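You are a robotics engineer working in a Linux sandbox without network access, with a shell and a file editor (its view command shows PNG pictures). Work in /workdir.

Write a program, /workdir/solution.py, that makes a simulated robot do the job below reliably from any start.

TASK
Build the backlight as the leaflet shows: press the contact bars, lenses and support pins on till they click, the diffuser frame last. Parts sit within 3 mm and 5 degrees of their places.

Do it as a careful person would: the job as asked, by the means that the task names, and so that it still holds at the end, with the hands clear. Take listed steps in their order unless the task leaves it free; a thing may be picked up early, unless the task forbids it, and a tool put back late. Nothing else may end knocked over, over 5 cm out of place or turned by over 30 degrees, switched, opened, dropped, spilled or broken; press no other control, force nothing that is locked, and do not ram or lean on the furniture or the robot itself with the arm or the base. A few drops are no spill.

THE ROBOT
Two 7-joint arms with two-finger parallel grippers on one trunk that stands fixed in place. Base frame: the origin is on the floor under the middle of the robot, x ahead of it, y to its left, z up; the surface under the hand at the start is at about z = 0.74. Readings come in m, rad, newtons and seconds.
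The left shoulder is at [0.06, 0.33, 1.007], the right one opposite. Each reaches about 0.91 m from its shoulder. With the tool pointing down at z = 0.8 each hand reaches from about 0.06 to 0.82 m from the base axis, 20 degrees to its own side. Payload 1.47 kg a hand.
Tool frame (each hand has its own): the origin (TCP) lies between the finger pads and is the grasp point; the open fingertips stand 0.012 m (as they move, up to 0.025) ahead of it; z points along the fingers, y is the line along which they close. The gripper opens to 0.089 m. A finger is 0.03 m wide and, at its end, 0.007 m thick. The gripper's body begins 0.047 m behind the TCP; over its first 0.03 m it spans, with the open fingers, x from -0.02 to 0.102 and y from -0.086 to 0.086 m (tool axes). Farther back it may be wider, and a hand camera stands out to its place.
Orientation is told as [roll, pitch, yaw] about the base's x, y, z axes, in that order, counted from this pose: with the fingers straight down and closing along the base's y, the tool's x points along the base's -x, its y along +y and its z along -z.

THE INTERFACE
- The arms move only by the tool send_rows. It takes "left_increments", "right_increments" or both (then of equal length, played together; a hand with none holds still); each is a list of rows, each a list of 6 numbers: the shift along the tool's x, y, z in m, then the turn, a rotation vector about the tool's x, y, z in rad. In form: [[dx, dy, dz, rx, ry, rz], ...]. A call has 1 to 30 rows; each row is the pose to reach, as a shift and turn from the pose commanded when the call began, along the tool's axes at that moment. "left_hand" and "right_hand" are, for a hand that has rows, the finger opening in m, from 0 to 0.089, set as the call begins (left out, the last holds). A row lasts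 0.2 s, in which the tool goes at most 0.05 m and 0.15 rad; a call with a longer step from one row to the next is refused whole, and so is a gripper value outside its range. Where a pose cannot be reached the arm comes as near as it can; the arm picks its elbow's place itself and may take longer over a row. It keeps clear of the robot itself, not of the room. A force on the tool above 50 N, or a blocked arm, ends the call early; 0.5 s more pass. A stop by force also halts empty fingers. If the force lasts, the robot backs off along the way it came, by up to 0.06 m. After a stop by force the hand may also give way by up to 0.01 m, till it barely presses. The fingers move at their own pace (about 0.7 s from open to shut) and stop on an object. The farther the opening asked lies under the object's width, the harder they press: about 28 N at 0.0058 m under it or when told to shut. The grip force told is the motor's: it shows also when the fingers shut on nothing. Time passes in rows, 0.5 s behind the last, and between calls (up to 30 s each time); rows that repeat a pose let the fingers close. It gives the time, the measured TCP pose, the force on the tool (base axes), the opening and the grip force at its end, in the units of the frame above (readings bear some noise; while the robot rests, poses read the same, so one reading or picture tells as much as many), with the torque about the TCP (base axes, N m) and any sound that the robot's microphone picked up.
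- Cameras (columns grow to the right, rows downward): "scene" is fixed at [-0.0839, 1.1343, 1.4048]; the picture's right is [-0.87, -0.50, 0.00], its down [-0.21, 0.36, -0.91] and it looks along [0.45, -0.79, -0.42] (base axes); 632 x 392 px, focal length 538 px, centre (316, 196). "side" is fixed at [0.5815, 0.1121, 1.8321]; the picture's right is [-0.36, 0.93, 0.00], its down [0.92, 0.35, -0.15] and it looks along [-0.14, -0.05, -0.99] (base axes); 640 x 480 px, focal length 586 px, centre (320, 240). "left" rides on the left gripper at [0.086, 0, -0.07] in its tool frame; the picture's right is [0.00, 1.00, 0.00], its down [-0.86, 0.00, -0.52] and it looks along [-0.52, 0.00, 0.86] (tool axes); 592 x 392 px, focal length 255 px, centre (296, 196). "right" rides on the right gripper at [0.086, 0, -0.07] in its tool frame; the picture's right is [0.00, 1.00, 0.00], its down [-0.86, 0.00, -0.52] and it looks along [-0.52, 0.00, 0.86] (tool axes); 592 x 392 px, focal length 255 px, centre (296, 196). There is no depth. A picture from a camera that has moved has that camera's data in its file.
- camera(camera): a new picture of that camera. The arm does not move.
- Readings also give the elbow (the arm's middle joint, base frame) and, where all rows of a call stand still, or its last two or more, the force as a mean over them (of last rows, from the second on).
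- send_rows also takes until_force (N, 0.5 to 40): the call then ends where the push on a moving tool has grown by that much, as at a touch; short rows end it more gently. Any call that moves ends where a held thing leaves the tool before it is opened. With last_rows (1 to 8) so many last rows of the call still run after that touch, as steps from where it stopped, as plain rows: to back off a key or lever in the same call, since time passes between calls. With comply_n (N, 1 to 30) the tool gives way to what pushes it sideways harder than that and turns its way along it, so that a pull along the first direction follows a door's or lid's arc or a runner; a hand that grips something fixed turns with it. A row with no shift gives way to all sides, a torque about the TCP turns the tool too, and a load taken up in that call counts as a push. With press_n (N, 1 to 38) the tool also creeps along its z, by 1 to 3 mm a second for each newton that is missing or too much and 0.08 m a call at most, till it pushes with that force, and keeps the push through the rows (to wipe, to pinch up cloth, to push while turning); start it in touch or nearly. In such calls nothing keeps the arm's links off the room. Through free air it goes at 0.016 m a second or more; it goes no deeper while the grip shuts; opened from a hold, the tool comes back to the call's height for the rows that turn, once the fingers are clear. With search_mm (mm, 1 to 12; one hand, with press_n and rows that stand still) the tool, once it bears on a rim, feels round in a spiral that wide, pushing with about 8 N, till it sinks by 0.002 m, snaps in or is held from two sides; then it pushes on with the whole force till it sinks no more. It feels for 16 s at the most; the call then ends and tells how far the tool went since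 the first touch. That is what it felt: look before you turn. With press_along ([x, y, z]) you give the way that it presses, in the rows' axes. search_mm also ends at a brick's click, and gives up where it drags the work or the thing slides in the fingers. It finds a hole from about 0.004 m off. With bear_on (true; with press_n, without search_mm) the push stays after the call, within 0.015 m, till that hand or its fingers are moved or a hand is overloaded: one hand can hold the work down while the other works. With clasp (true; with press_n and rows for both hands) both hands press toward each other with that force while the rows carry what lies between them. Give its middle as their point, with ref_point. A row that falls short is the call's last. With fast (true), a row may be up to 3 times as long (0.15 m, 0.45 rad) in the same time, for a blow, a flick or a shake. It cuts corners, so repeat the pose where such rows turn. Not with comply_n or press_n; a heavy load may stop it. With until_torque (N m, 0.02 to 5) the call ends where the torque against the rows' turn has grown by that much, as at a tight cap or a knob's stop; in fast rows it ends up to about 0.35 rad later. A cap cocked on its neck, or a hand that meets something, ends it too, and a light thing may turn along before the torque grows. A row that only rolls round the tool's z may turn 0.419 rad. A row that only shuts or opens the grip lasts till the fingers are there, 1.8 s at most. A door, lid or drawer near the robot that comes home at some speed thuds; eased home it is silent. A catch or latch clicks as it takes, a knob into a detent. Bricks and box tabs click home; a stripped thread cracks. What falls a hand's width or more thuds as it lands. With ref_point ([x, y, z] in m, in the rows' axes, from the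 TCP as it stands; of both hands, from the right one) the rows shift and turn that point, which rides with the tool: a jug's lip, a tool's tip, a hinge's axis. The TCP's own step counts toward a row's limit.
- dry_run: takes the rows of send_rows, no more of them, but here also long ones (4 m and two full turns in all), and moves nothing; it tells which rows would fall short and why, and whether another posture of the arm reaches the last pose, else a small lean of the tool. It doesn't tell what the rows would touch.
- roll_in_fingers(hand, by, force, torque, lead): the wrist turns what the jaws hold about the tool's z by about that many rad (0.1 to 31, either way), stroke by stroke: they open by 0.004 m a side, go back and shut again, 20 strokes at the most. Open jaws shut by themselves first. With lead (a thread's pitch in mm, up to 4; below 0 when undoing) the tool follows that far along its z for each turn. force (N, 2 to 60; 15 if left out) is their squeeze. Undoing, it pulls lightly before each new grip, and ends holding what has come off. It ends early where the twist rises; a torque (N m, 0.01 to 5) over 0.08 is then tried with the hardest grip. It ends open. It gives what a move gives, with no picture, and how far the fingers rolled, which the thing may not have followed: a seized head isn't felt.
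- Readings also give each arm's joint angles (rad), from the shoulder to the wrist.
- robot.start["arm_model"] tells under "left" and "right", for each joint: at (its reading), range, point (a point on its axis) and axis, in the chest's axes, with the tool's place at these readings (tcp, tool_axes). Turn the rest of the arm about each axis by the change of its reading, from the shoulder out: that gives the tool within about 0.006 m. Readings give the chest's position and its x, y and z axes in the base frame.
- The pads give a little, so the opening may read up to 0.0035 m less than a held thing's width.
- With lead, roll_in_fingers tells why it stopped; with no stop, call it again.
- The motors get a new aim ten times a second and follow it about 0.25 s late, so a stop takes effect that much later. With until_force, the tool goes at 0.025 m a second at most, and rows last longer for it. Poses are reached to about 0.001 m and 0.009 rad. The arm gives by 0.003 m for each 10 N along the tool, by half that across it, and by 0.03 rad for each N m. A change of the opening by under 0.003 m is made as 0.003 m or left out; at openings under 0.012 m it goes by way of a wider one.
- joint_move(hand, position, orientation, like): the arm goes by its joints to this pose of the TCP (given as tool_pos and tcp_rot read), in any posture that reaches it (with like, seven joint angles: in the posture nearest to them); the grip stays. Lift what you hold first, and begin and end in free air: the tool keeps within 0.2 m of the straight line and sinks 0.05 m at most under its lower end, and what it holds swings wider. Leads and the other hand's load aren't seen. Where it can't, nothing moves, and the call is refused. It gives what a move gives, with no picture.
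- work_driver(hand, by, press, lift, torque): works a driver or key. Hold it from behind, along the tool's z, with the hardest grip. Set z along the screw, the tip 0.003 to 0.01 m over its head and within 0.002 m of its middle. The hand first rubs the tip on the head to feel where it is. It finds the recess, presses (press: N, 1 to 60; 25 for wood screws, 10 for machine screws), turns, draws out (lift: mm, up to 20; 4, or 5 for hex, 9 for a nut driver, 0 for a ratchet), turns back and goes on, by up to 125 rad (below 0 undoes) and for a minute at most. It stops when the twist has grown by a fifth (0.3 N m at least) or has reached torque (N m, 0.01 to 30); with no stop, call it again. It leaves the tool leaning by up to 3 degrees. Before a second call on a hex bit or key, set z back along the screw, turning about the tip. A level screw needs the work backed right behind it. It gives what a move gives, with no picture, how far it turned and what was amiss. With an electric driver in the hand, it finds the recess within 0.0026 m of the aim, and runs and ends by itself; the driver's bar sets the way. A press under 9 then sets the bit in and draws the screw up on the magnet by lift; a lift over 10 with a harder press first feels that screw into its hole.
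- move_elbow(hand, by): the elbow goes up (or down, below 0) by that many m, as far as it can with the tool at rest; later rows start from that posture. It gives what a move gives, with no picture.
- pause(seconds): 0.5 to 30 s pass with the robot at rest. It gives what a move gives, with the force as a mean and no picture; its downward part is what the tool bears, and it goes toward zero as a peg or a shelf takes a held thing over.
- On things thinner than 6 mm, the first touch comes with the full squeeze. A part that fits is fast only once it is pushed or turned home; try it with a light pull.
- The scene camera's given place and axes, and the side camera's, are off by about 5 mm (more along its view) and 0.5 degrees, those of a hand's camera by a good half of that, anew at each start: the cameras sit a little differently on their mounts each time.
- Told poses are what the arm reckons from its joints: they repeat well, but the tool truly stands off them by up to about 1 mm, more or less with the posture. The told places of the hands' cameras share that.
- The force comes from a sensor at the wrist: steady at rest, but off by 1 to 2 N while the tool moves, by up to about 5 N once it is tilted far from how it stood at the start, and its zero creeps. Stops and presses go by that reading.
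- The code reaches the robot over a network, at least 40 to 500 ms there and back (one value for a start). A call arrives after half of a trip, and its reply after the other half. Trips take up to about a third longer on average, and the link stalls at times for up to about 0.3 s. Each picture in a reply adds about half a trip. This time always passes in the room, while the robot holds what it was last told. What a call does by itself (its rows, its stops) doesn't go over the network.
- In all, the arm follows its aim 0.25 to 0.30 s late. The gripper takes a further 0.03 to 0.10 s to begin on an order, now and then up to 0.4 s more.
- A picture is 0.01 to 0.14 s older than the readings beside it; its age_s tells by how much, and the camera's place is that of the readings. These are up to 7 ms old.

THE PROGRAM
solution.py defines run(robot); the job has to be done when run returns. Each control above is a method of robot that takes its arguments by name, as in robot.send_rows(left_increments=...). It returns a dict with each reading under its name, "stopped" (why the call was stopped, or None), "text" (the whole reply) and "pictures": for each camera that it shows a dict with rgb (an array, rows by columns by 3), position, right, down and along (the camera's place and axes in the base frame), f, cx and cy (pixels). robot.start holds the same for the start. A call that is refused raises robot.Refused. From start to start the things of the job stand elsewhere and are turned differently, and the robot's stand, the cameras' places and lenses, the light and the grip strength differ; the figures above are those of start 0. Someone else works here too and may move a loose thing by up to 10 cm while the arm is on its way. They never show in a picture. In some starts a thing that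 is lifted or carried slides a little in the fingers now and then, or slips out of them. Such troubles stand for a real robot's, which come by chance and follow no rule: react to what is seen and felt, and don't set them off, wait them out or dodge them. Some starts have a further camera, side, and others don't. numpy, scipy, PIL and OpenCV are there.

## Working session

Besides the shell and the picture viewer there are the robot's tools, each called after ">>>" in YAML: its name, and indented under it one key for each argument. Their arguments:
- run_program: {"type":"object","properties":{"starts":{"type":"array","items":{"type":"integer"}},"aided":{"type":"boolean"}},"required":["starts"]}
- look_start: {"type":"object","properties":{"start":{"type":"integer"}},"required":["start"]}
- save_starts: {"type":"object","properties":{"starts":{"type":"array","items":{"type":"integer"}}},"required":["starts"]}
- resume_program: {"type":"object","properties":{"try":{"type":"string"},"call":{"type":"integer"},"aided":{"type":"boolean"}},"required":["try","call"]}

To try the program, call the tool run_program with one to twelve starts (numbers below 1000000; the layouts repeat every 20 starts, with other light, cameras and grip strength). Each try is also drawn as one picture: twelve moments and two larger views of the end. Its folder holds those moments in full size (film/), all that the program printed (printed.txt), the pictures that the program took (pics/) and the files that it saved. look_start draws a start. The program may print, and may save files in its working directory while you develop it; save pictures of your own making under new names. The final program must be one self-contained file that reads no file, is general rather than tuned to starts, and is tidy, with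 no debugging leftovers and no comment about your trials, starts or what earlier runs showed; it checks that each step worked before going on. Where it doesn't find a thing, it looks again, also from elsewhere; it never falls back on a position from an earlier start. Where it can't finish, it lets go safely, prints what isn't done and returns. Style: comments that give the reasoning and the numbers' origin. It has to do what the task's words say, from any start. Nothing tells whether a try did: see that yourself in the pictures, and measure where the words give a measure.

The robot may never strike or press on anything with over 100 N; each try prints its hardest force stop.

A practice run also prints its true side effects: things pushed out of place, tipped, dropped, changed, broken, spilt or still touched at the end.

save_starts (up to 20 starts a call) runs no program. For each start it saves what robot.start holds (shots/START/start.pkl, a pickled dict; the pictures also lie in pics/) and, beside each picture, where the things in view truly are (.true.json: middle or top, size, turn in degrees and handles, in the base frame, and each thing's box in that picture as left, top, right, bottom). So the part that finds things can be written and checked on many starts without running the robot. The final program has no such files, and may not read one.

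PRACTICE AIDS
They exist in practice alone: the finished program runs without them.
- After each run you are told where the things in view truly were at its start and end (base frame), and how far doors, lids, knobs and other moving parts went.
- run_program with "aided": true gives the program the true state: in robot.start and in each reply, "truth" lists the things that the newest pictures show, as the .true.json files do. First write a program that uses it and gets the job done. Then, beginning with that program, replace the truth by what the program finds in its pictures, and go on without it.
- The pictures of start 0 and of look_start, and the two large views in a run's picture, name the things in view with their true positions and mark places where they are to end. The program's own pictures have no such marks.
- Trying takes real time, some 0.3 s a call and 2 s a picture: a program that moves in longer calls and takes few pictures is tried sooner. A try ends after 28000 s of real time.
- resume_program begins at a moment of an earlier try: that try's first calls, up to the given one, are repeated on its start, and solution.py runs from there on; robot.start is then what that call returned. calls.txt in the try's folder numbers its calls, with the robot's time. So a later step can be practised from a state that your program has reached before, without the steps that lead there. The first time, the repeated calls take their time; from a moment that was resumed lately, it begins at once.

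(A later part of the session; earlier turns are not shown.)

```bash
cd /workdir; cat parts/30_vision.py
```

```text
# ---------------------------------------------------------------- pictures and edge fits

# Slope of brightness (its share a pixel) from which on an edge counts as clear; the cameras'
# grain makes about a fifth of this.
CLEAR_EDGE = 0.08


def lookup(image, pixels):
    """Values of the image at pixel positions of shape (rows, columns, 2)."""
    pixels = pixels.astype(np.float32)
    return cv2.remap(image, pixels[..., 0], pixels[..., 1], cv2.INTER_LINEAR, borderMode=cv2.BORDER_REPLICATE)


class View:
    """A hand camera's picture, with the camera's pose and the hand as it stood."""

    def __init__(self, picture, tool, mount, opening):
        self.rgb = np.asarray(picture["rgb"], np.float32)
        self.camera = tool @ mount
        self.focal, self.centre = picture["f"], np.array([picture["cx"], picture["cy"]]) - 0.5
        self.tool, self.hand = tool, (tool, hand_boxes(opening, grow=1.5)[:8])
        self.fingers = Thing(finger_outline(opening), tool)
        smooth = cv2.GaussianBlur(self.rgb, (0, 0), 0.6)
        self.slopes = [cv2.Sobel(smooth, -1, dx, 1 - dx, ksize=1) / 2 for dx in (1, 0)]
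        self.grey_slopes = np.dstack([slope.mean(2) for slope in self.slopes])
        self.level = cv2.GaussianBlur(self.rgb.mean(2), (0, 0), 2) + 10

    @property
    def eye(self):
        return self.camera[:3, 3]

    def local(self, points):
        return (points - self.eye) @ self.camera[:3, :3]

    def project(self, points):
        local = self.local(points)
        return self.focal * local[..., :2] / np.maximum(local[..., 2:], 1e-3) + self.centre

    def sees(self, points, cover=()):
        """Which points are in the picture, hidden neither by the hand nor by `cover`."""
        inside = (np.abs(self.project(points) - self.centre) < self.centre - 4).all(1)
        if inside.any():
            inside[inside] = ~Boxes([self.hand, *cover]).hide(self.eye, points[inside])
        return inside

    def colours(self, points):
        return lookup(self.rgb, self.project(points)[None])[0]

    def outline(self, thing):
        """Edge rows, in the thing's frame, of the outline of its convex pieces."""
        toward = unit(self.eye - thing.frame[:3, 3]) @ thing.frame[:3, :3]
        if thing.shape is LENS and thing.tilt > np.radians(165):
            return [LENS_UNDERSIDE]
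        rings = []
        for hull in thing.shape.hulls:
            pixels = self.project(carry(thing.frame, hull)).astype(np.float32)
            order = cv2.convexHull(pixels, clockwise=True, returnPoints=False).ravel()
            order = np.r_[order, order[0]]
            rings.append((hull[order], pixels[order]))
        rows = [rim for rim, face in RIMS.get(thing.shape, ()) if toward @ face > 0.25]
        for points, pixels in rings:
            run = np.r_[0, np.cumsum(np.linalg.norm(np.diff(pixels, axis=0), axis=1))]
            at = np.linspace(0, run[-1], int(np.clip(run[-1] / 2, 8, 120)), endpoint=False)
            k = np.searchsorted(run, at, side="right") - 1
            share = ((at - run[k]) / (run[k + 1] - run[k]))[:, None]
            samples = points[k] + share * (points[k + 1] - points[k])
            ring = edge_rows(samples / MM, unit(points[k + 1] - points[k]), thing.shape.look, 0 * samples)
            for _, other in rings:
                if other is not pixels:
                    spots = self.project(carry(thing.frame, ring[:, :3]))
                    ring = ring[[cv2.pointPolygonTest(other, tuple(spot), True) < -0.3 for spot in spots]]
            rows.append(ring)
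        return rows

    def edges(self, thing, cover=(), shaded=False):
        """The thing's edge samples that should show: points, inward picture normals, looks."""
        rows = np.vstack([thing.shape.edges, *self.outline(thing)])
        axes = thing.frame[:3, :3]
        points = carry(thing.frame, rows[:, :3])
        shows = np.sum((rows[:, 6:9] @ axes.T) * (self.eye - points), 1) >= 0
        if thing is not self.fingers:
            shows &= self.sees(points, cover if thing.shape.hulls else [*cover, thing.solid])
        rows, points = rows[shows], points[shows]
        along = unit(self.project(points + 1e-4 * rows[:, 3:6] @ axes.T) - self.project(points))
        return points, along[:, ::-1] * [1, -1], np.full(len(rows), ANY) if shaded else rows[:, 9]

    def response(self, pixels, normals, looks):
        """How strongly each sample's edge shows at its row of pixel positions, in grey a pixel."""
        normals = normals[:, None].astype(np.float32)

        def across(where, rows):
            return np.sum(lookup(self.grey_slopes, where) * normals[rows], -1)

        strength = np.zeros(pixels.shape[:2], np.float32)
        step, line, either = np.abs(looks) == 1, looks == LINE, looks == ANY
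        if step.any():
            strength[step] = looks[step, None] * across(pixels[step], step)
        if line.any():
            strength[line] = (across(pixels[line] + 0.9 * normals[line], line)
                              - across(pixels[line] - 0.9 * normals[line], line)) / 2
        if either.any():
            # A change of colour along the edge belongs to some other edge that crosses it.
            right, down = (lookup(slope, pixels[either]) for slope in self.slopes)
            nx, ny = normals[either][..., :1], normals[either][..., 1:]
            strength[either] = (np.sqrt(np.mean((right * nx + down * ny) ** 2, -1))
                                - 0.7 * np.sqrt(np.mean((right * ny - down * nx) ** 2, -1)))
        return strength

    def match(self, points, normals, looks, reach):
        """For each sample: how far (px) along its normal the edge lies, and how clear it is."""
        offsets = np.arange(-reach - 0.5, reach + 0.6, 0.5)
        pixels = self.project(points)[:, None]
        profile = self.response(pixels + offsets[:, None] * normals[:, None], normals, looks)
        profile /= lookup(self.level, pixels)
        before, peak, after = profile[:, :-2], profile[:, 1:-1], profile[:, 2:]
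        # Of two edges in reach the nearer one wins, unless it is much weaker.
        worth = np.sqrt(np.maximum(peak, 0)) * np.exp(-0.5 * (offsets[1:-1] / reach) ** 2)
        worth[(peak < before) | (peak < after)] = 0
        best = np.arange(len(points)), worth.argmax(1)
        bend = np.minimum(before[best] - 2 * peak[best] + after[best], -1e-9)
        fine = np.clip(0.25 * (before[best] - after[best]) / bend, -0.25, 0.25)
        return offsets[1:-1][best[1]] + fine, np.tanh(peak[best] / CLEAR_EDGE) * (worth[best] > 0)


def support(thing, views, cover=(), shaded=False):
    """The share of the thing's edges that the pictures bear out to within about 0.7 px."""
    found = [np.zeros(0)]
    for view in views:
        points, normals, looks = view.edges(thing, cover, shaded)
        if len(points):
            offset, clear = view.match(points, normals, looks, 2)
            found.append(clear * np.exp(-0.5 * (offset / 0.7) ** 2))
    found = np.concatenate(found)
    # A few samples fit anything, so they count as if there were 25 at least.
    return float(found.sum() / max(len(found), 25))


def slide(thing, views, shifts, cover=(), shaded=False):
    """How well the thing's edges lie on the pictures' for each of the given shifts."""
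    total, count = np.zeros(len(shifts)), 0
    for view in views:
        points, normals, looks = view.edges(thing, cover, shaded)
        if len(points):
            every = slice(None, None, 1 + len(points) // 150)
            pixels = view.project(points[every, None] + shifts)
            strength = view.response(pixels, normals[every], looks[every]) / lookup(view.level, pixels)
            total += np.tanh(np.maximum(strength, 0) / (2 * CLEAR_EDGE)).sum(0)
            count += len(pixels)
    return total / max(count, 25)


def freedom(x=0, y=0, z=0, roll=0, pitch=0, yaw=0, axes=np.eye(3)):
    """The ways that a fit may move a thing, as twists of the size that is to be expected:
    shifts (mm) along and turns (degrees) about the given axes."""
    sizes = np.r_[np.array([x, y, z]) * MM, np.radians([roll, pitch, yaw])]
    return (np.kron(np.eye(2), axes.T) * sizes[:, None])[sizes > 0]


def fit(loose, views, cover=(), shaded=False, mount_freedom=np.zeros((0, 6)), reaches=(4, 3, 2, 2)):
    """Moves things (pairs of a thing and its freedom) till their edges lie on the pictures'.
    With mount_freedom the camera's mount, shared by the views, is fitted too; the outline of
    the open fingers, whose place is known, then counts as well."""
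    ways = [way for _, way in loose] + [mount_freedom]
    ends = np.cumsum([0] + [len(way) for way in ways])
    spans = [slice(a, b) for a, b in zip(ends, ends[1:])]
    frames, cameras = [thing.frame for thing, _ in loose], [view.camera for view in views]
    amounts = np.zeros(ends[-1])
    for reach in reaches:
        rows, misses, weights = [], [], []
        for view in views:
            known = [(view.fingers, freedom(), slice(0))] if len(mount_freedom) else []
            for thing, way, span in [(*pair, span) for pair, span in zip(loose, spans)] + known:
                points, normals, looks = view.edges(thing, cover, shaded)
                if not len(points):
                    continue
                miss, clear = view.match(points, normals, looks, reach)
                # Change of the picture position along the normal for a shift of the point.
                local = view.local(points)
                slope = np.column_stack([normals, -np.sum(normals * local[:, :2], 1) / local[:, 2]])
                slope *= view.focal / local[:, 2:]
                world = slope @ view.camera[:3, :3].T
                row = np.zeros((len(points), len(amounts)))
                row[:, span] = np.hstack([world, np.cross(points - thing.frame[:3, 3], world)]) @ way.T
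                row[:, spans[-1]] = -np.hstack([slope, np.cross(local, slope)]) @ mount_freedom.T
                rows.append(row), misses.append(miss), weights.append(clear)
        if not rows:
            return
        rows, misses, weights = np.vstack(rows), np.concatenate(misses), np.concatenate(weights)
        step = np.zeros(len(amounts))
        for _ in range(4):
            # Cauchy weights drop samples that caught some other edge; neighbouring samples
            # err alike, so each counts as if it were 1 px unsure.
            weight = weights / (1 + ((misses - rows @ step) / (0.25 * reach)) ** 2)
            step = np.linalg.solve(rows.T @ (rows * weight[:, None]) + np.eye(len(step)),
                                   rows.T @ (weight * misses) - amounts)
        amounts += step
        for (thing, way), span, frame in zip(loose, spans, frames):
            thing.frame = twisted(frame, amounts[span] @ way)
        for view, camera in zip(views, cameras):
            view.camera = camera @ twisted(np.eye(4), amounts[spans[-1]] @ mount_freedom)


def settle(thing, views, span, way, cover=(), shaded=False, heights=(0,)):
    """Looks for the thing within `span` of its pose, fits it there and gives the support."""
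    steps = np.linspace(-span, span, 2 * int(np.clip(span / MM, 3, 15)) + 1)
    shifts = grid(steps, steps, heights)
    thing.frame = shifted(thing.frame, shifts[slide(thing, views, shifts, cover, shaded).argmax()])
    fit([(thing, way)], views, cover, shaded)
    return support(thing, views, cover, shaded)


def centre_on_fingers(views):
    """Shifts the views' camera in its mount till the open fingers show where they are. It may
    be off by 5 mm across its view and by twice that along it."""
    across, along = np.arange(-6, 6.1, 1) * MM, np.arange(-12, 12.1, 1) * MM
    shifts = grid(across, across, along)
    scores = sum(slide(view.fingers, [view], -shifts @ view.camera[:3, :3].T) for view in views)
    for view in views:
        view.camera = view.camera @ pose(shifts[scores.argmax()])
```

```bash
cd /workdir; cat parts/40_scene.py
```

```text
# ---------------------------------------------------------------- the scene

# The table is at about 0.74 m and the board is 10 mm thick; the fit of the pan corrects this.
BOARD_HEIGHT = 0.75
# Where a part may be, in the pan's frame (mm): the board and a hand's width round it.
SEARCH_XS, SEARCH_YS = (-235, 250), (-500, 520)
# Least support for a fit to count. True things get 0.6 to 0.95, chance fits stay under 0.45.
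FOUND = 0.5
# From up to this far a pin is 11 px wide, enough to be noticed.
SIGHT = 0.33

# First guesses come from nested rectangles (half width, half length in mm, weight of the band)
# laid over a top view of the brightness, or for the pan of how little green there is.
PATTERNS = {PAN: [(66, 116, 1), (76, 126, 0), (90, 140, -1)],
            STRIP: [(8, 94, 1), (10, 96, 0), (16, 102, -1)],
            BAR: [(2, 22, 0.4), (8, 46, -1), (12, 50, 0), (18, 56, 0.6)],
            FRAME: [(58, 108, 1), (66, 116, 0), (74, 124, -1)]}


def top_view(view, xs, ys, z, cover=()):
    """The picture laid on the plane at height z (rows along x), and where it shows that plane."""
    points = grid(xs, ys, [z])
    shape = len(xs), len(ys)
    steep = unit(view.eye - points)[:, 2] > 0.45
    steep[steep] = view.sees(points[steep], cover)
    return lookup(view.rgb, view.project(points).reshape(*shape, 2)), steep.reshape(shape)


def greenness(rgb):
    """About 0.3 on the board, in its shadows too, and about 0 on everything else."""
    return (rgb[..., 1] - rgb[..., 0]) / (rgb[..., 1] + rgb[..., 0] + 10)


def peaks(score, count, apart):
    """The highest local maxima of a map, as (row, column)."""
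    tops = np.argwhere((score >= cv2.dilate(score, np.ones((apart, apart)))) & (score > 0))
    return tops[np.argsort(-score[tuple(tops.T)])[:count]]


def guesses(view, shape, z, count):
    """Likely poses for a pan, strip, bar or frame that lies level with its underside at z."""
    pitch = 4 * MM if shape in (PAN, FRAME) else 2 * MM
    xs, ys = (np.arange(-0.45, 0.45, pitch) + view.eye[k] for k in (0, 1))
    rgb, valid = top_view(view, xs, ys, z + 0.7 * shape.corners[:, 2].max())
    if not valid.any():
        return []
    layer = -np.clip(greenness(rgb), 0, 0.15) if shape is PAN else np.log(rgb.mean(2) + 10)
    layer = np.where(valid, layer, np.median(layer[valid])).astype(np.float32)
    reach = int(np.hypot(*PATTERNS[shape][-1][:2]) * MM / pitch) + 1
    steps = np.arange(-reach, reach + 1) * pitch
    yaws = np.radians(np.arange(-90, 90, 3 if shape is STRIP else 6))
    scores = []
    for yaw in yaws:
        local = np.abs(grid(steps, steps) @ turn(yaw * UP)[:2, :2]).reshape(len(steps), -1, 2)
        kernel, inner = np.zeros(local.shape[:2], np.float32), False
        for half_x, half_y, weight in PATTERNS[shape]:
            inside = (local[..., 0] <= half_x * MM) & (local[..., 1] <= half_y * MM)
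            band = inside & np.logical_not(inner)
            kernel[band], inner = weight / max(band.sum(), 1), inside
        scores.append(cv2.filter2D(layer, -1, kernel))
    scores = np.array(scores)
    return [pose((xs[i], ys[j], z), turn(yaws[scores[:, i, j].argmax()] * UP))
            for i, j in peaks(scores.max(0) * valid, count, 15)]


def coloured_like(part, view):
    """Whether a part has the colours of one: shadows and corners can have its edges, but not these."""
    def colour(xs, ys, z):
        points = carry(part.frame, grid(xs, ys, [z]) * MM)
        points = points[view.sees(points)]
        return np.median(view.colours(points), 0) + 5 if len(points) >= 4 else np.full(3, np.nan)

    along = np.linspace(-1, 1, 9)
    if part.shape.round:
        # Lenses and pins are about twice as light as the board or the table round them.
        top = view.colours(part.middle + (np.vstack([1.5 * spokes(8), 4 * spokes(12)]) + 3 * UP) * MM).mean(1)
        return np.median(top) > 1.25 * np.percentile(view.colours(part.middle + 15 * MM * spokes(24)).mean(1), 80)
    if part.shape is STRIP:
        return colour([-6, 6], 70 * along, 2).min() > 1.3 * colour([-15, 15], 50 * along, 0).min()
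    if part.shape is BAR:
        stripe, body = colour([0], 18 * along, 11), colour([-5.5, 5.5], 40 * along, 11)
        return stripe[0] / stripe[2] > 1.25 * body[0] / body[2] and stripe[0] > 1.3 * body[0]
    return colour(50 * along, 100 * along, 10.5).mean() > 2 * colour([-70, 70], 110 * along, 22).mean()


def evenness(lens, views, cover):
    """From 1 to -1, whether a lens's underside looks flat where it should show; 0 if it doesn't
    show. A flat face varies by 1 to 2 % about a smooth slope, a dome by 5 % and more."""
    disc = np.vstack([radius * MM * spokes(24) for radius in (1.5, 3, 4.5, 5.5, 6.5, 7.5)])
    points, verdicts = carry(lens.frame, disc), []
    for view in views:
        shows = view.sees(points, cover)
        if unit(view.eye - lens.middle) @ lens.axis < -0.4 and shows.mean() > 0.5:
            grey = view.colours(points[shows]).mean(1) + 5
            slope = np.column_stack([disc[shows, :2], np.ones(len(grey))])
            rough = np.std(grey - slope @ np.linalg.lstsq(slope, grey, rcond=None)[0]) / np.median(grey)
            verdicts.append(np.clip(np.log2(0.035 / (rough + 1e-4)), -1, 1))
    return float(np.mean(verdicts)) if verdicts else 0


def lyings(thorough):
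    """The ways that a small part can lie: shape, tilt (degrees), heading of its axis and how
    much less likely that is. Other tilts than these first ones need something to lean on."""
    ways = [(LENS, 0, 0, 0), (LENS, 180, 0, 0), (PIN, 0, 0, 0)]
    ways += [(PIN, 90, k, 0) for k in range(0, 360, 15 if thorough else 45)]
    if thorough:
        ways += [(LENS, tilt, k, 0.06) for tilt in (28, 56, 90, 122, 150) for k in range(0, 360, 20)]
        ways += [(PIN, tilt, k, 0.08) for tilt in (50, 126) for k in range(0, 360, 30)]
    else:
        ways += [(LENS, 70, k, 0.06) for k in range(0, 360, 60)]
    return ways


def resting_freedom(part):
    """How a fit may move a part that lies on the bench."""
    if not part.shape.round:
        return freedom(4, 4, 2, yaw=4)
    if abs(part.frame[2, 2]) > 0.999:
        return freedom(3, 3, 0.7)
    axes = turn(heading(part.frame[:3, 2]) * UP)
    if part.shape is PIN and abs(part.frame[2, 2]) < 0.01:
        return freedom(3, 3, 0.7, yaw=10)
    return freedom(3, 3, 2, pitch=12, yaw=10, axes=axes)


class Scene:
    """What is known of the bench: the pan with what is seated in it, and the loose things."""

    def __init__(self):
        self.pan = None
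        self.leaflet = None
        self.seated = []  # things in the pan's frame
        self.loose = []  # things in the base frame
        self.spots = np.zeros((0, 3))  # places where a part could lie, in the base frame
        self.worth = np.zeros(0)  # for each, how much it is worth a look: 0 once it has been seen

    def at(self, x, y, z=0):
        """Base frame place of a point given in the pan's frame, in mm."""
        return carry(self.pan.frame, np.array([x, y, z]) * MM)

    def placed(self, part):
        """A seated part in the base frame."""
        return Thing(part.shape, self.pan.frame @ part.frame)

    def fixed(self):
        solids = [self.pan.solid, (self.pan.frame, BENCH.boxes)]
        solids += [self.placed(part).solid for part in self.seated]
        return solids + ([self.leaflet.solid] if self.leaflet else [])

    def solids(self, but=None):
        return self.fixed() + [thing.solid for thing in self.loose if thing is not but]

    def floor(self, points):
        """Height of the highest wide, level surface under each point."""
        boxes = [BENCH.boxes[0], BENCH.boxes[1], PAN.boxes[4]]
        boxes += [np.sort(carry(part.frame, STRIP.boxes[0]), 0) for part in self.seated if part.shape is STRIP]
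        boxes, local = np.array(boxes), carry(inverse(self.pan.frame), points)[:, None, :2]
        under = ((local >= boxes[:, 0, :2]) & (local <= boxes[:, 1, :2])).all(2)
        return self.pan.frame[2, 3] + np.where(under, boxes[:, 1, 2], TABLE_TOP * MM).max(1)

    def within_search(self, point):
        x, y, _ = carry(inverse(self.pan.frame), point) / MM
        return SEARCH_XS[0] < x < SEARCH_XS[1] and SEARCH_YS[0] < y < SEARCH_YS[1]

    def in_pan(self, point):
        return (np.abs(carry(inverse(self.pan.frame), point)[:2]) < PAN.corners.max(0)[:2]).all()

    # The pan and the leaflet

    def find_pan(self, view):
        """Looks for the pan all over the picture."""
        height = self.pan.frame[2, 3] if self.pan else BOARD_HEIGHT
        cover = lambda pan: [(pan.frame @ part.frame, part.shape.boxes) for part in self.seated]
        pans = [Thing(PAN, frame) for frame in guesses(view, PAN, height, 4)]
        for pan in pans:
            settle(pan, [view], 0.016, freedom(5, 5, 8, yaw=4), cover(pan))
        scores = [settle(pan, [view], 0.004, freedom(5, 5, 8, yaw=4), cover(pan)) for pan in pans]
        if not pans or max(scores) < FOUND:
            return False
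        self.pan = pans[int(np.argmax(scores))]
        return True

    def track_pan(self, view, cover=()):
        """Fits the pan, with the strips that are seated in it, afresh: the board is loose, and
        each arm's reckoning is off by up to 1 mm in a way that depends on its posture."""
        strips = [part for part in self.seated if part.shape is STRIP]
        edges = [np.column_stack([carry(part.frame, STRIP.edges[:, :3]), STRIP.edges[:, 3:6] @ part.frame[:3, :3].T,
                                  STRIP.edges[:, 6:]]) for part in strips]
        whole = Thing(Shape("pan", PAN.boxes, [PAN.edges, *edges]), self.pan.frame)
        cover = [*cover, *(self.placed(part).solid for part in self.seated)]
        for span in (0.003, 0.015):
            whole.frame = self.pan.frame
            if settle(whole, [view], span, freedom(2, 2, 1.5, yaw=0.7), cover) > FOUND:
                self.pan.frame = whole.frame
                return True
        return False

    def find_leaflet(self, views):
        """The leaflet stands somewhere behind the board and leans away from the robot."""
        shifts = grid(np.arange(-60, 61, 2), np.arange(-160, 161, 5), [0]) * MM @ self.pan.frame[:3, :3].T
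        cover, tries = self.fixed()[:2], []
        for yaw in np.radians(np.arange(-14, 15, 1.5)):
            axes = self.pan.frame[:3, :3] @ turn(yaw * UP) @ turn([0, -LEAFLET_SLOPE, 0])
            page = Thing(LEAFLET, pose(self.at(175, 0, LEAFLET_LIP), axes))
            scores = slide(page, views, shifts, cover)
            tries.append((scores.max(), Thing(LEAFLET, shifted(page.frame, shifts[scores.argmax()]))))
        page = max(tries, key=lambda entry: entry[0])[1]
        fit([(page, freedom(4, 6, 1, yaw=2))], views, cover, reaches=(6, 4, 3, 2))
        if support(page, views, cover) < 0.25:
            # Not seen: keep clear of all the places where it could stand.
            axes = self.pan.frame[:3, :3] @ turn([0, -LEAFLET_SLOPE, 0])
            page = Thing(Shape("leaflet", [box((0, 330), (-330, 330), (-200, 0))]), pose(self.at(150, 0, TABLE_TOP), axes))
        self.leaflet = page

    # Loose parts

    def begin_search(self):
        """Counts the whole bench as unseen; the board is the likelier place for a part."""
        local = grid(np.arange(*SEARCH_XS, 15), np.arange(*SEARCH_YS, 15), [0])
        spots = carry(self.pan.frame, local * MM)
        spots[:, 2] = self.floor(spots) + 7 * MM
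        free = Boxes(self.fixed()).gaps(spots) > 4 * MM
        off_board = np.maximum(0, np.maximum([BOARD_XS[0], BOARD_YS[0]] - local[:, :2],
                                             local[:, :2] - [BOARD_XS[1], BOARD_YS[1]])).max(1)
        self.spots, self.worth = spots[free], np.where(off_board < 45, 1, 0.2)[free]

    def unseen(self, around):
        """The places not yet seen, and their worth for a part that is expected near `around`."""
        spots, worth = self.spots[self.worth > 0], self.worth[self.worth > 0]
        return spots, worth * np.where(np.linalg.norm((spots - around)[:, :2], axis=1) < 0.25, 1, 0.15)

    def doubt(self, place):
        """A part may have been moved, or have fallen, to anywhere within 13 cm of this place."""
        self.worth[np.linalg.norm((self.spots - place)[:, :2], axis=1) < 0.13] = 2

    def take_in(self, view):
        """Notes all loose things that the picture shows, and drops those that it shows to be gone."""
        self.loose = [thing for thing in self.loose if not self.is_gone(thing, view)]
        for shape in (FRAME, STRIP, BAR):
            if sum(part.shape is shape for part in self.seated) < sum(part.shape is shape for part in SEATS):
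                self.find_long(view, shape)
        self.find_small(view)
        near = (self.worth > 0) & (np.linalg.norm(self.spots - view.eye, axis=1) < SIGHT)
        near[near] = view.sees(self.spots[near], self.fixed())
        self.worth[near] = 0

    def is_gone(self, thing, view):
        """Whether the picture shows the thing's place well, but not the thing."""
        cover = self.solids(but=thing)
        near = np.linalg.norm(thing.middle - view.eye) < (0.8 if thing.shape.round else 1.3) * SIGHT
        if not near or self.share_in_view(thing, view, cover) < 0.75:
            return False
        return settle(Thing(thing.shape, thing.frame), [view], 0.004, resting_freedom(thing), cover) < FOUND - 0.15

    @staticmethod
    def share_in_view(thing, view, cover):
        """The share of a thing's upper face that the picture would show."""
        low, high = thing.shape.corners.min(0), thing.shape.corners.max(0)
        points = carry(thing.frame, grid(*np.linspace(low, high, 5).T[:2], [(low[2] + high[2]) / 2]))
        points[:, 2] = carry(thing.frame, thing.shape.corners)[:, 2].max()
        return view.sees(points, cover).mean()

    def candidates(self, shape):
        """The sighted things that may be a part of this shape, the most promising first. From
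        afar a lens and a pin can be mistaken for each other."""
        things = [thing for thing in self.loose
                  if thing.shape is shape or (shape.round and thing.shape.round and not thing.seen)]
        return sorted(things, key=lambda thing: (thing.trouble, thing.shape is not shape, not thing.fresh,
                                                 distance(thing.frame, self.pan.frame) - thing.score))

    def remember(self, part):
        """Adds a part, in place of any that was thought to lie there."""
        for other in self.loose:
            if self.same_place(part, other):
                part.trouble = other.trouble
        self.loose = [other for other in self.loose if not self.same_place(part, other)] + [part]

    def forget(self, part):
        self.loose = [other for other in self.loose if other is not part]

    @staticmethod
    def same_place(a, b):
        if a.shape.round and b.shape.round:
            return np.linalg.norm((a.middle - b.middle)[:2]) < 0.011
        return a.shape is b.shape and Boxes([a.solid]).room(*b.solid, MM) < -MM

    def find_long(self, view, shape):
        """Notes the strips, bars or frames that the picture shows."""
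        cover = [self.pan.solid]
        height = self.pan.frame[2, 3] + (RAIL_TOP * MM if shape is STRIP else 0)
        for frame in guesses(view, shape, height, 6 if shape is BAR else 3):
            part = Thing(shape, frame)
            if not self.within_search(part.middle) or self.in_pan(part.middle):
                continue
            settle(part, [view], 0.009, freedom(4, 4, 3, yaw=4), cover)
            part.score = settle(part, [view], 0.003, freedom(4, 4, 3, yaw=4), cover)
            # A piece of it fits in more ways than one.
            part.score *= self.share_in_view(part, view, cover)
            rivals = [other for other in self.loose if self.same_place(part, other)]
            if (part.score > FOUND and coloured_like(part, view)
                    and not any(other.seen or other.score > part.score for other in rivals)):
                self.remember(part)

    def confirm(self, thing, views):
        """What close views show at the place where a thing was sighted; None if nothing."""
        if thing.shape.round:
            part, score = self.identify(thing.middle, views)
        else:
            part, cover = Thing(thing.shape, thing.frame), [self.pan.solid]
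            settle(part, views, 0.012, resting_freedom(part), cover)
            score = settle(part, views, 0.003, resting_freedom(part), cover) * coloured_like(part, views[0])
        if score < FOUND:
            return None
        part.seen, part.score, part.trouble = True, score, thing.trouble
        self.remember(part)
        return part

    def refit(self, part, view):
        """Fits a part once more, from right over it. False if it isn't there any more."""
        cover = self.solids(but=part)
        if part.shape.round and not view.sees(part.middle[None] + 5 * MM * UP, cover)[0]:
            return True
        again = Thing(part.shape, part.frame)
        way = freedom(2, 2, 0.3) if part.shape.round else freedom(2, 2, 0.7, yaw=1)
        if settle(again, [view], 0.003, way, cover) < FOUND - 0.1 or distance(again.frame, part.frame) > 3.5 * MM:
            return False
        part.frame = again.frame
        return True

    def fit_held(self, part, view):
        """Fits a part that is in the fingers, and gives its support. It can only have slid and
        turned in the plane of the pads."""
        axes = view.tool[:3, :3]
        way = freedom(2, 0.4, 0.5, 0.5, 2, 0.5, axes) if part.shape is not FRAME else freedom(2, 0.5, 1, 2, 1, 0.5, axes)
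        fit([(part, way)], [view], shaded=part.shape.round, reaches=(6, 4, 3, 2, 2))
        return support(part, [view], shaded=part.shape.round)

    def find_small(self, view):
        """Notes the lenses and pins that the picture shows: blobs of their size, lighter or less
        green than what is round them, whose outline fits."""
        pitch, height = 1.5 * MM, self.pan.frame[2, 3] + 4 * MM
        xs, ys = (np.arange(-0.3, 0.3, pitch) + view.eye[k] for k in (0, 1))
        rgb, valid = top_view(view, xs, ys, height)
        layer = cv2.GaussianBlur(np.log(rgb[..., 2] + 10) - 2 * greenness(rgb), (0, 0), 4.5 * MM / pitch)
        xx, yy, xy = (cv2.Sobel(layer, -1, a, b, ksize=3) / 4 for a, b in ((2, 0), (0, 2), (1, 1)))
        # The lesser curvature is high on a blob but not on a line or an edge.
        blob = (-(xx + yy) / 2 - np.hypot((xx - yy) / 2, xy)) * (4.5 * MM / pitch) ** 2
        cover = self.fixed() + [thing.solid for thing in self.loose if not thing.shape.round]
        solids = Boxes(cover)
        for i, j in peaks(((blob - 0.012) * valid).astype(np.float32), 60, 7):
            place = np.array([xs[i], ys[j], height])
            for _ in range(2):
                drop = (self.floor(place[None])[0] + 6 * MM - view.eye[2]) / (place - view.eye)[2]
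                place = view.eye + drop * (place - view.eye)
            known = any(part.shape.round and np.linalg.norm((part.middle - place)[:2]) < 0.008 for part in self.loose)
            if (known or not self.within_search(place) or solids.gaps(place[None])[0] < 4 * MM
                    or not view.sees(place[None], cover)[0]):
                continue
            part, score = self.identify(place, [view], thorough=False)
            if score > FOUND and coloured_like(part, view):
                part.score = score
                self.remember(part)

    def identify(self, place, views, thorough=True):
        """The small part near `place` and the way it lies: each posture is slid over the
        pictures, the best few are fitted, and the one with the most support wins."""
        cover = self.fixed() + [thing.solid for thing in self.loose if not thing.shape.round]
        steps = np.arange(-8, 8.1, 1) * MM if thorough else np.arange(-6, 6.1, 1.5) * MM
        shifts = grid(steps, steps, [0])
        ground = self.floor(place[None])[0]
        shifts[:, 2] = self.floor(place + shifts) - ground
        solids, tries = Boxes(cover), []
        for shape, tilt, bearing, doubt in lyings(thorough):
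            part = Thing(shape, pose(axes=turn(np.radians(bearing) * UP) @ turn([0, np.radians(tilt), 0])))
            part.frame = shifted(part.frame, np.r_[(place - part.middle)[:2], ground - part.bottom])
            scores = slide(part, views, shifts, cover)
            part.frame = shifted(part.frame, shifts[scores.argmax()])
            round_it = np.r_[part.middle[:2], part.bottom + 4 * MM] + 12 * MM * spokes(16)
            if tilt % 90 == 0 or solids.gaps(round_it).min() < 0:
                tries.append((scores.max() - doubt, doubt, part))
        flat, tilted = tries[:3], sorted(tries[3:], key=lambda entry: -entry[0])
        lying, leaning = [e for e in tilted if not e[1]], [e for e in tilted if e[1]]
        finals = []
        for _, doubt, part in flat + (lying[:3] + leaning[:8] if thorough else lying[:1] + leaning[:1]):
            fit([(part, resting_freedom(part))], views, cover, reaches=(2, 2, 2))
            even = 0.3 * evenness(part, views, cover) if part.shape is LENS else 0
            score = support(part, views, cover) - doubt + min(even, 0)
            finals.append((score + max(even, 0) * (score > FOUND - 0.1) / 2, part))
        score, part = max(finals, key=lambda entry: entry[0])
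        return part, score
```

```bash
cd /workdir; cat parts/50_arm.py
```

```text
# ---------------------------------------------------------------- the arms

FINGERS_DOWN = np.diag([-1.0, 1.0, -1.0])
WIDE_OPEN = 0.088
# The hand camera in the tool frame, as the robot's description gives it.
CAMERA = pose((0.086, 0, -0.07), turn([0, -0.543, 0]) @ turn([0, 0, np.pi / 2]))


class Setback(Exception):
    """A step didn't work; the job looks again and goes on from what it then finds."""


def attitude(yaw, lean=0.0):
    """Tool axes: fingers down, turned by yaw, leaning about the line along which they close
    (a lean above 0 raises the camera's side)."""
    return turn(yaw * UP) @ turn([0, lean, 0]) @ FINGERS_DOWN


class Linkage:
    """The joints of one arm, from the model that the robot gives."""

    def __init__(self, model, chest):
        self.chest, self.told = chest, np.array(model["at"])
        self.points, self.axes = np.array(model["point"]), unit(model["axis"])
        self.tool = pose(model["tcp"], np.transpose(model["tool_axes"]))
        self.low, self.high = np.transpose(model["range"])

    def place(self, angles):
        """The tool's pose and each joint's point and axis, in the base frame."""
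        frame, points, axes = self.chest, [], []
        for point, axis, change in zip(self.points, self.axes, angles - self.told):
            points.append(carry(frame, point))
            axes.append(frame[:3, :3] @ axis)
            spin = turn(change * axis)
            frame = frame @ pose(point - spin @ point, spin)
        return frame @ self.tool, np.array(points), np.array(axes)

    def solve(self, angles, goal, free=np.ones(7)):
        """The angles at which the tool is at the goal, by the least motion of the free joints;
        None if it doesn't get there."""
        for _ in range(30):
            tool, points, axes = self.place(angles)
            miss = twist_between(tool, goal)
            if np.linalg.norm(miss) < 0.001:
                return angles
            slopes = np.hstack([np.cross(axes, tool[:3, 3] - points), axes]).T * free
            step = slopes.T @ np.linalg.solve(slopes @ slopes.T + 2e-5 * np.eye(6), miss)
            angles = angles + step * min(1, 0.4 / np.abs(step).max())
        return None

    def allows(self, angles, obstacles=None):
        """Whether the joints are 0.1 rad off their stops, and the links (65 mm in radius) off
        the obstacles."""
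        if angles is None or np.any(angles < self.low + 0.1) or np.any(angles > self.high - 0.1):
            return False
        return obstacles is None or obstacles.gaps(self.place(angles)[1][2:]).min() > 0.065

    def trace(self, angles, rows, obstacles):
        """The angles after the rows, which the robot follows by the least motion too. None if
        that isn't allowed, or if the joints whirl, as they do where two axes line up."""
        for row in rows:
            before, angles = angles, self.solve(angles, row)
            if not self.allows(angles, obstacles) or np.abs(angles - before).max() > 0.45:
                return None
        return angles


class Arm:
    """One arm with its gripper and camera. `readings` is shared and always the newest."""

    def __init__(self, robot, readings, name):
        self.robot, self.readings, self.name = robot, readings, name
        self.side = 1 if name == "left" else -1
        chest = pose(readings["chest position"], np.transpose(readings["chest axes"]))
        self.linkage = Linkage(readings["arm_model"][name], chest)
        self.shoulder = carry(chest, self.linkage.points[0])
        self.rest = pose((0.33, self.side * 0.44, 0.98), attitude(self.side * np.pi / 2))
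        self.aim = self.tool  # rows count from the commanded pose, which no reading tells
        picture = readings["pictures"][name]
        axes = turn(rotation_vector(np.column_stack([picture["right"], picture["down"], picture["along"]])))
        self.mount = inverse(self.tool) @ pose(picture["position"], axes)  # the camera in the tool frame
        self.held = None  # the thing in the fingers, in the tool frame
        self.width = 0  # the opening with which they first held it

    @property
    def tool(self):
        axes = Rotation.from_euler("xyz", self.readings[self.name + "_tcp_rot"]).as_matrix()
        return pose(self.readings[self.name + "_tool_pos"], axes @ FINGERS_DOWN)

    @property
    def angles(self):
        return np.array(self.readings[self.name + "_joint angles"])

    @property
    def opening(self):
        return self.readings[self.name + "_grip_width"]

    @property
    def force(self):
        return np.array(self.readings[self.name + "_force"])

    @property
    def load(self):
        """The held thing in the base frame."""
        return Thing(self.held.shape, self.tool @ self.held.frame)

    def note(self, reply):
        self.readings.update(reply)
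        return reply

    def look(self):
        picture = self.note(self.robot.camera(camera=self.name))["pictures"][self.name]
        return View(picture, self.tool, self.mount, self.opening)

    # What the arm can reach

    def wrist(self, frame):
        """The wrist, 0.247 m behind the TCP in the arm's model, as seen from the shoulder."""
        return frame[:3, 3] - 0.247 * frame[:3, 2] - self.shoulder

    def stretch(self, frame):
        """Distance from the shoulder to the sixth joint, which is offset from the tool's axis by
        0.076 m. It is 0.649 m with the arm straight, and about 0.16 m with it folded."""
        wrist = self.wrist(frame)
        along = wrist @ frame[:3, 2]
        return np.hypot(along, np.linalg.norm(wrist - along * frame[:3, 2]) - 0.076)

    def wind(self, frame):
        """About how far the last joint is from its lower stop, 0 to 2 pi."""
        level = turn(swing(frame[:3, 2], -UP)) @ frame[:3, :3]
        return self.side * (heading(-level[:, 0]) - heading(self.wrist(frame))) % (2 * np.pi)

    def strain(self, frame):
        """Cost of a pose that is near the arm's limits; infinite beyond them."""
        stretch, wind = self.stretch(frame), self.wind(frame)
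        if not (0.18 < stretch < 0.641 and 0.3 < wind < 2 * np.pi - 0.3):
            return np.inf
        return max(0, stretch - 0.615) * 120 + max(0, 0.24 - stretch) * 40 + max(0, abs(wind - np.pi) - 2.3) * 4

    def postures(self, goal, obstacles=None):
        """Angles for a pose whose fingers point roughly down: first with the elbow straight up
        (the third joint at 0), then with it a little to either side."""
        for roll in (0, -0.5, 0.5, -1, 1):
            guess = [-self.side * heading(self.wrist(goal)) - roll, -0.2, roll, 1.9, 0, 1.3, self.wind(goal) - np.pi]
            angles = self.linkage.solve(np.array(guess), goal, free=np.arange(7) != 2)
            if self.linkage.allows(angles, obstacles):
                yield angles

    def pulled_in(self, frame, stretch=0.63):
        """The pose, drawn toward the shoulder if it is too far out."""
        inward = -unit(self.wrist(frame) * [1, 1, 0])
        for _ in range(3):
            frame = shifted(frame, max(0, self.stretch(frame) - stretch) * inward)
        return frame

    def raised(self, frame, height):
        """The pose, lifted to that height if it is lower. The arm's reach is less up there."""
        return self.pulled_in(shifted(frame, max(0, height - frame[2, 3]) * UP), max(0.635, self.stretch(frame)))

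    def between(self, start, end, step=0.04):
        """Rows from one pose to another. The yaw goes the way round that keeps the last joint
        off its stops, which may be the longer way."""
        def stance(frame):
            yaw = heading(self.wrist(frame)) + self.side * self.wind(frame)
            return np.r_[frame[:3, 3], yaw, rotation_vector(attitude(yaw).T @ frame[:3, :3])]

        a, b = stance(start), stance(end)
        if np.linalg.norm(twist_between(start, end)[3:]) < 0.3:
            b[3] = a[3] + (b[3] - a[3] + np.pi) % (2 * np.pi) - np.pi
        # A row may turn 0.15 rad.
        count = int(max(np.linalg.norm((b - a)[:3]) / step, np.linalg.norm((b - a)[3:]) / 0.13)) + 1
        return [pose(s[:3], attitude(s[3]) @ turn(s[4:])) for s in np.linspace(a, b, count + 1)[1:]]

    def route(self, start, end, obstacles, opening, held):
        """Rows that carry a part up, across and down, as low as leaves 2 cm of room, so that it
        can't fall far. The arm lags by a row and a half, so the corners and the end are
        repeated. None if there is no such way."""
        hand = hand_boxes(opening)
        for rise in (0, 0.015, 0.03, 0.05, 0.08, 0.12):
            first, last = (self.raised(frame, max(start[2, 3], end[2, 3]) + rise) for frame in (start, end))
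            if all(obstacles.room(frame, hand, 0.02) >= 0.02
                   and obstacles.room(frame @ held.frame, held.shape.boxes, 0.02) >= 0.02
                   for frame in [first] + self.between(first, last, step=0.025)):
                up = self.between(start, first) + [first] if distance(start, first) > 2 * MM else []
                down = [last] + self.between(last, end, step=0.03) if distance(last, end) > 2 * MM else []
                return up + self.between(first, last) + down + [end, end]
        return None

    def flight(self, goal, posture, obstacles, ground):
        """A way for the empty hand to a pose and posture: rows up, a move by the joints (its
        end and the angles there), rows down. Such a move may sink by 5 cm, and the board's
        walls are 4 cm high, so it is made 11 cm or more over the ground. None if there is none."""
        for height in (0.11, 0.16, 0.22):
            first, last = (self.raised(frame, ground + height) for frame in (self.aim, goal))
            up = self.between(self.aim, first) if distance(self.aim, first) > MM else []
            start = self.linkage.trace(self.angles, up, None) if up else self.angles
            end = self.linkage.trace(posture, self.between(goal, last), obstacles)
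            if start is not None and end is not None and all(
                    obstacles.room(tool, hand_boxes(WIDE_OPEN), 0.02) >= 0.02 and obstacles.gaps(points[2:]).min() > 0.05
                    for tool, points, _ in map(self.linkage.place, np.linspace(start, end, 16)[1:])):
                return up, (last, end), self.between(last, goal, step=0.03) + [goal, goal]
        return None

    def rows(self, poses):
        return [twist_between(np.eye(4), inverse(self.aim) @ frame).tolist() for frame in poses]

    def reaches(self, poses):
        """Whether the robot's dry run, which also knows its body and other arm, reaches the poses."""
        picked = np.unique(np.linspace(0, len(poses) - 1, 30).round().astype(int))
        reply = self.robot.dry_run(**{self.name + "_increments": self.rows([poses[k] for k in picked])})
        return "fall short" not in reply["text"]

    # Moving

    def send(self, poses, opening=None, **options):
        """One call of send_rows."""
        options[self.name + "_increments"] = self.rows(poses)
        if opening is not None:
            options[self.name + "_hand"] = float(np.clip(opening, 0, WIDE_OPEN))
        reply = self.note(self.robot.send_rows(**options))
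        miss = twist_between(poses[-1], self.tool)
        arrived = np.linalg.norm(miss[:3]) < 4 * MM and np.linalg.norm(miss[3:]) < 0.035
        self.aim = poses[-1] if arrived and not reply["stopped"] else self.tool
        return reply

    def follow(self, poses, opening=None):
        """Moves through free air."""
        # 20 rows turn less than half a turn, beyond which a rotation vector is ambiguous.
        for part in np.array_split(np.array(poses), -(-len(poses) // 20)):
            reply = self.send(list(part), opening)
            if reply["stopped"] or not np.array_equal(self.aim, part[-1]):
                raise Setback(f"the {self.name} arm stopped short: {reply['stopped']}")

    def move(self, goal, opening=None, step=0.03):
        self.follow(self.between(self.aim, goal, step), opening)

    def rise(self, height):
        self.move(self.pulled_in(shifted(self.aim, height * UP), 0.644), step=0.02)

    def grip(self, opening):
        """The fingers need 0.7 s for their whole way, and may begin 0.4 s late."""
        return self.send([self.aim] * 4, opening)

    def align(self, goal, point=(0, 0, 0), tolerance=0.45 * MM):
        """Brings a point of the tool frame to where it is at the goal pose. The arm ends up to
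        1 mm and half a degree off its aim, but its readings tell by how much."""
        self.move(goal)
        for _ in range(4):
            miss = twist_between(self.tool @ pose(point), goal @ pose(point))
            if np.linalg.norm(miss[:2]) < tolerance and np.linalg.norm(miss[3:]) < 0.006:
                return
            miss[3:] *= np.abs(miss[3:]) > 0.004
            # The arm moves in steps of about 1 mm, so a full correction would overshoot.
            self.send([twisted(self.aim @ pose(point), 0.65 * miss) @ inverse(pose(point))])

    def lower(self, way, beyond, force=3.0):
        """Goes down till something is felt, and tells whether it was. The touch is expected
        after `way`; the last 4 mm and what lies `beyond` go at 5 mm a second, since a stop takes
        0.25 s and the arm is stiff (3 N a mm)."""
        start, quick = self.aim, max(way - 4 * MM, 0)
        drops = np.linspace(0, quick, int(quick / (4 * MM)) + 2)[1:] if quick else []
        drops = np.r_[drops, np.linspace(quick, way + beyond, int((way + beyond - quick) / MM) + 2)[1:]]
        for part in np.array_split(drops, -(-len(drops) // 30)):
            if self.send([shifted(start, -drop * UP) for drop in part], until_force=force)["stopped"]:
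                # The commanded pose now lies on the rows' line, as far down as the tool got.
                self.aim = shifted(start, (self.tool[2, 3] - start[2, 3]) * UP)
                return True
        return False

    def press(self, force, search=None):
        """Presses straight down, feeling round for the seat if asked to. Tells whether it
        clicked, and leaves no push behind that would drag the board at the next move."""
        options = {"press_n": force, "press_along": (-UP @ self.aim[:3, :3]).tolist()}
        options.update({"search_mm": search} if search else {"comply_n": 2})
        reply = self.send([self.aim] * 10, **options)
        clicked = re.search(r"heard:.*(snap|click)", reply["text"]) is not None
        if not reply["stopped"]:
            self.aim = self.tool
            self.send([self.aim] * 6, press_n=1, press_along=options["press_along"], comply_n=2)
        self.aim = self.tool
        return clicked

    def swing_to(self, goal, posture):
        """Goes through free air by the joints. Rows would let the elbow drift outward."""
        angles = Rotation.from_matrix(goal[:3, :3] @ FINGERS_DOWN).as_euler("xyz")
        try:
            reply = self.note(self.robot.joint_move(hand=self.name, position=goal[:3, 3].tolist(),
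                                                    orientation=angles.tolist(), like=posture.tolist()))
        except self.robot.Refused:
            return False
        self.aim = goal if distance(goal, self.tool) < 4 * MM and not reply["stopped"] else self.tool
        if reply["stopped"]:
            raise Setback(f"the {self.name} arm was stopped: {reply['stopped']}")
        return True
```

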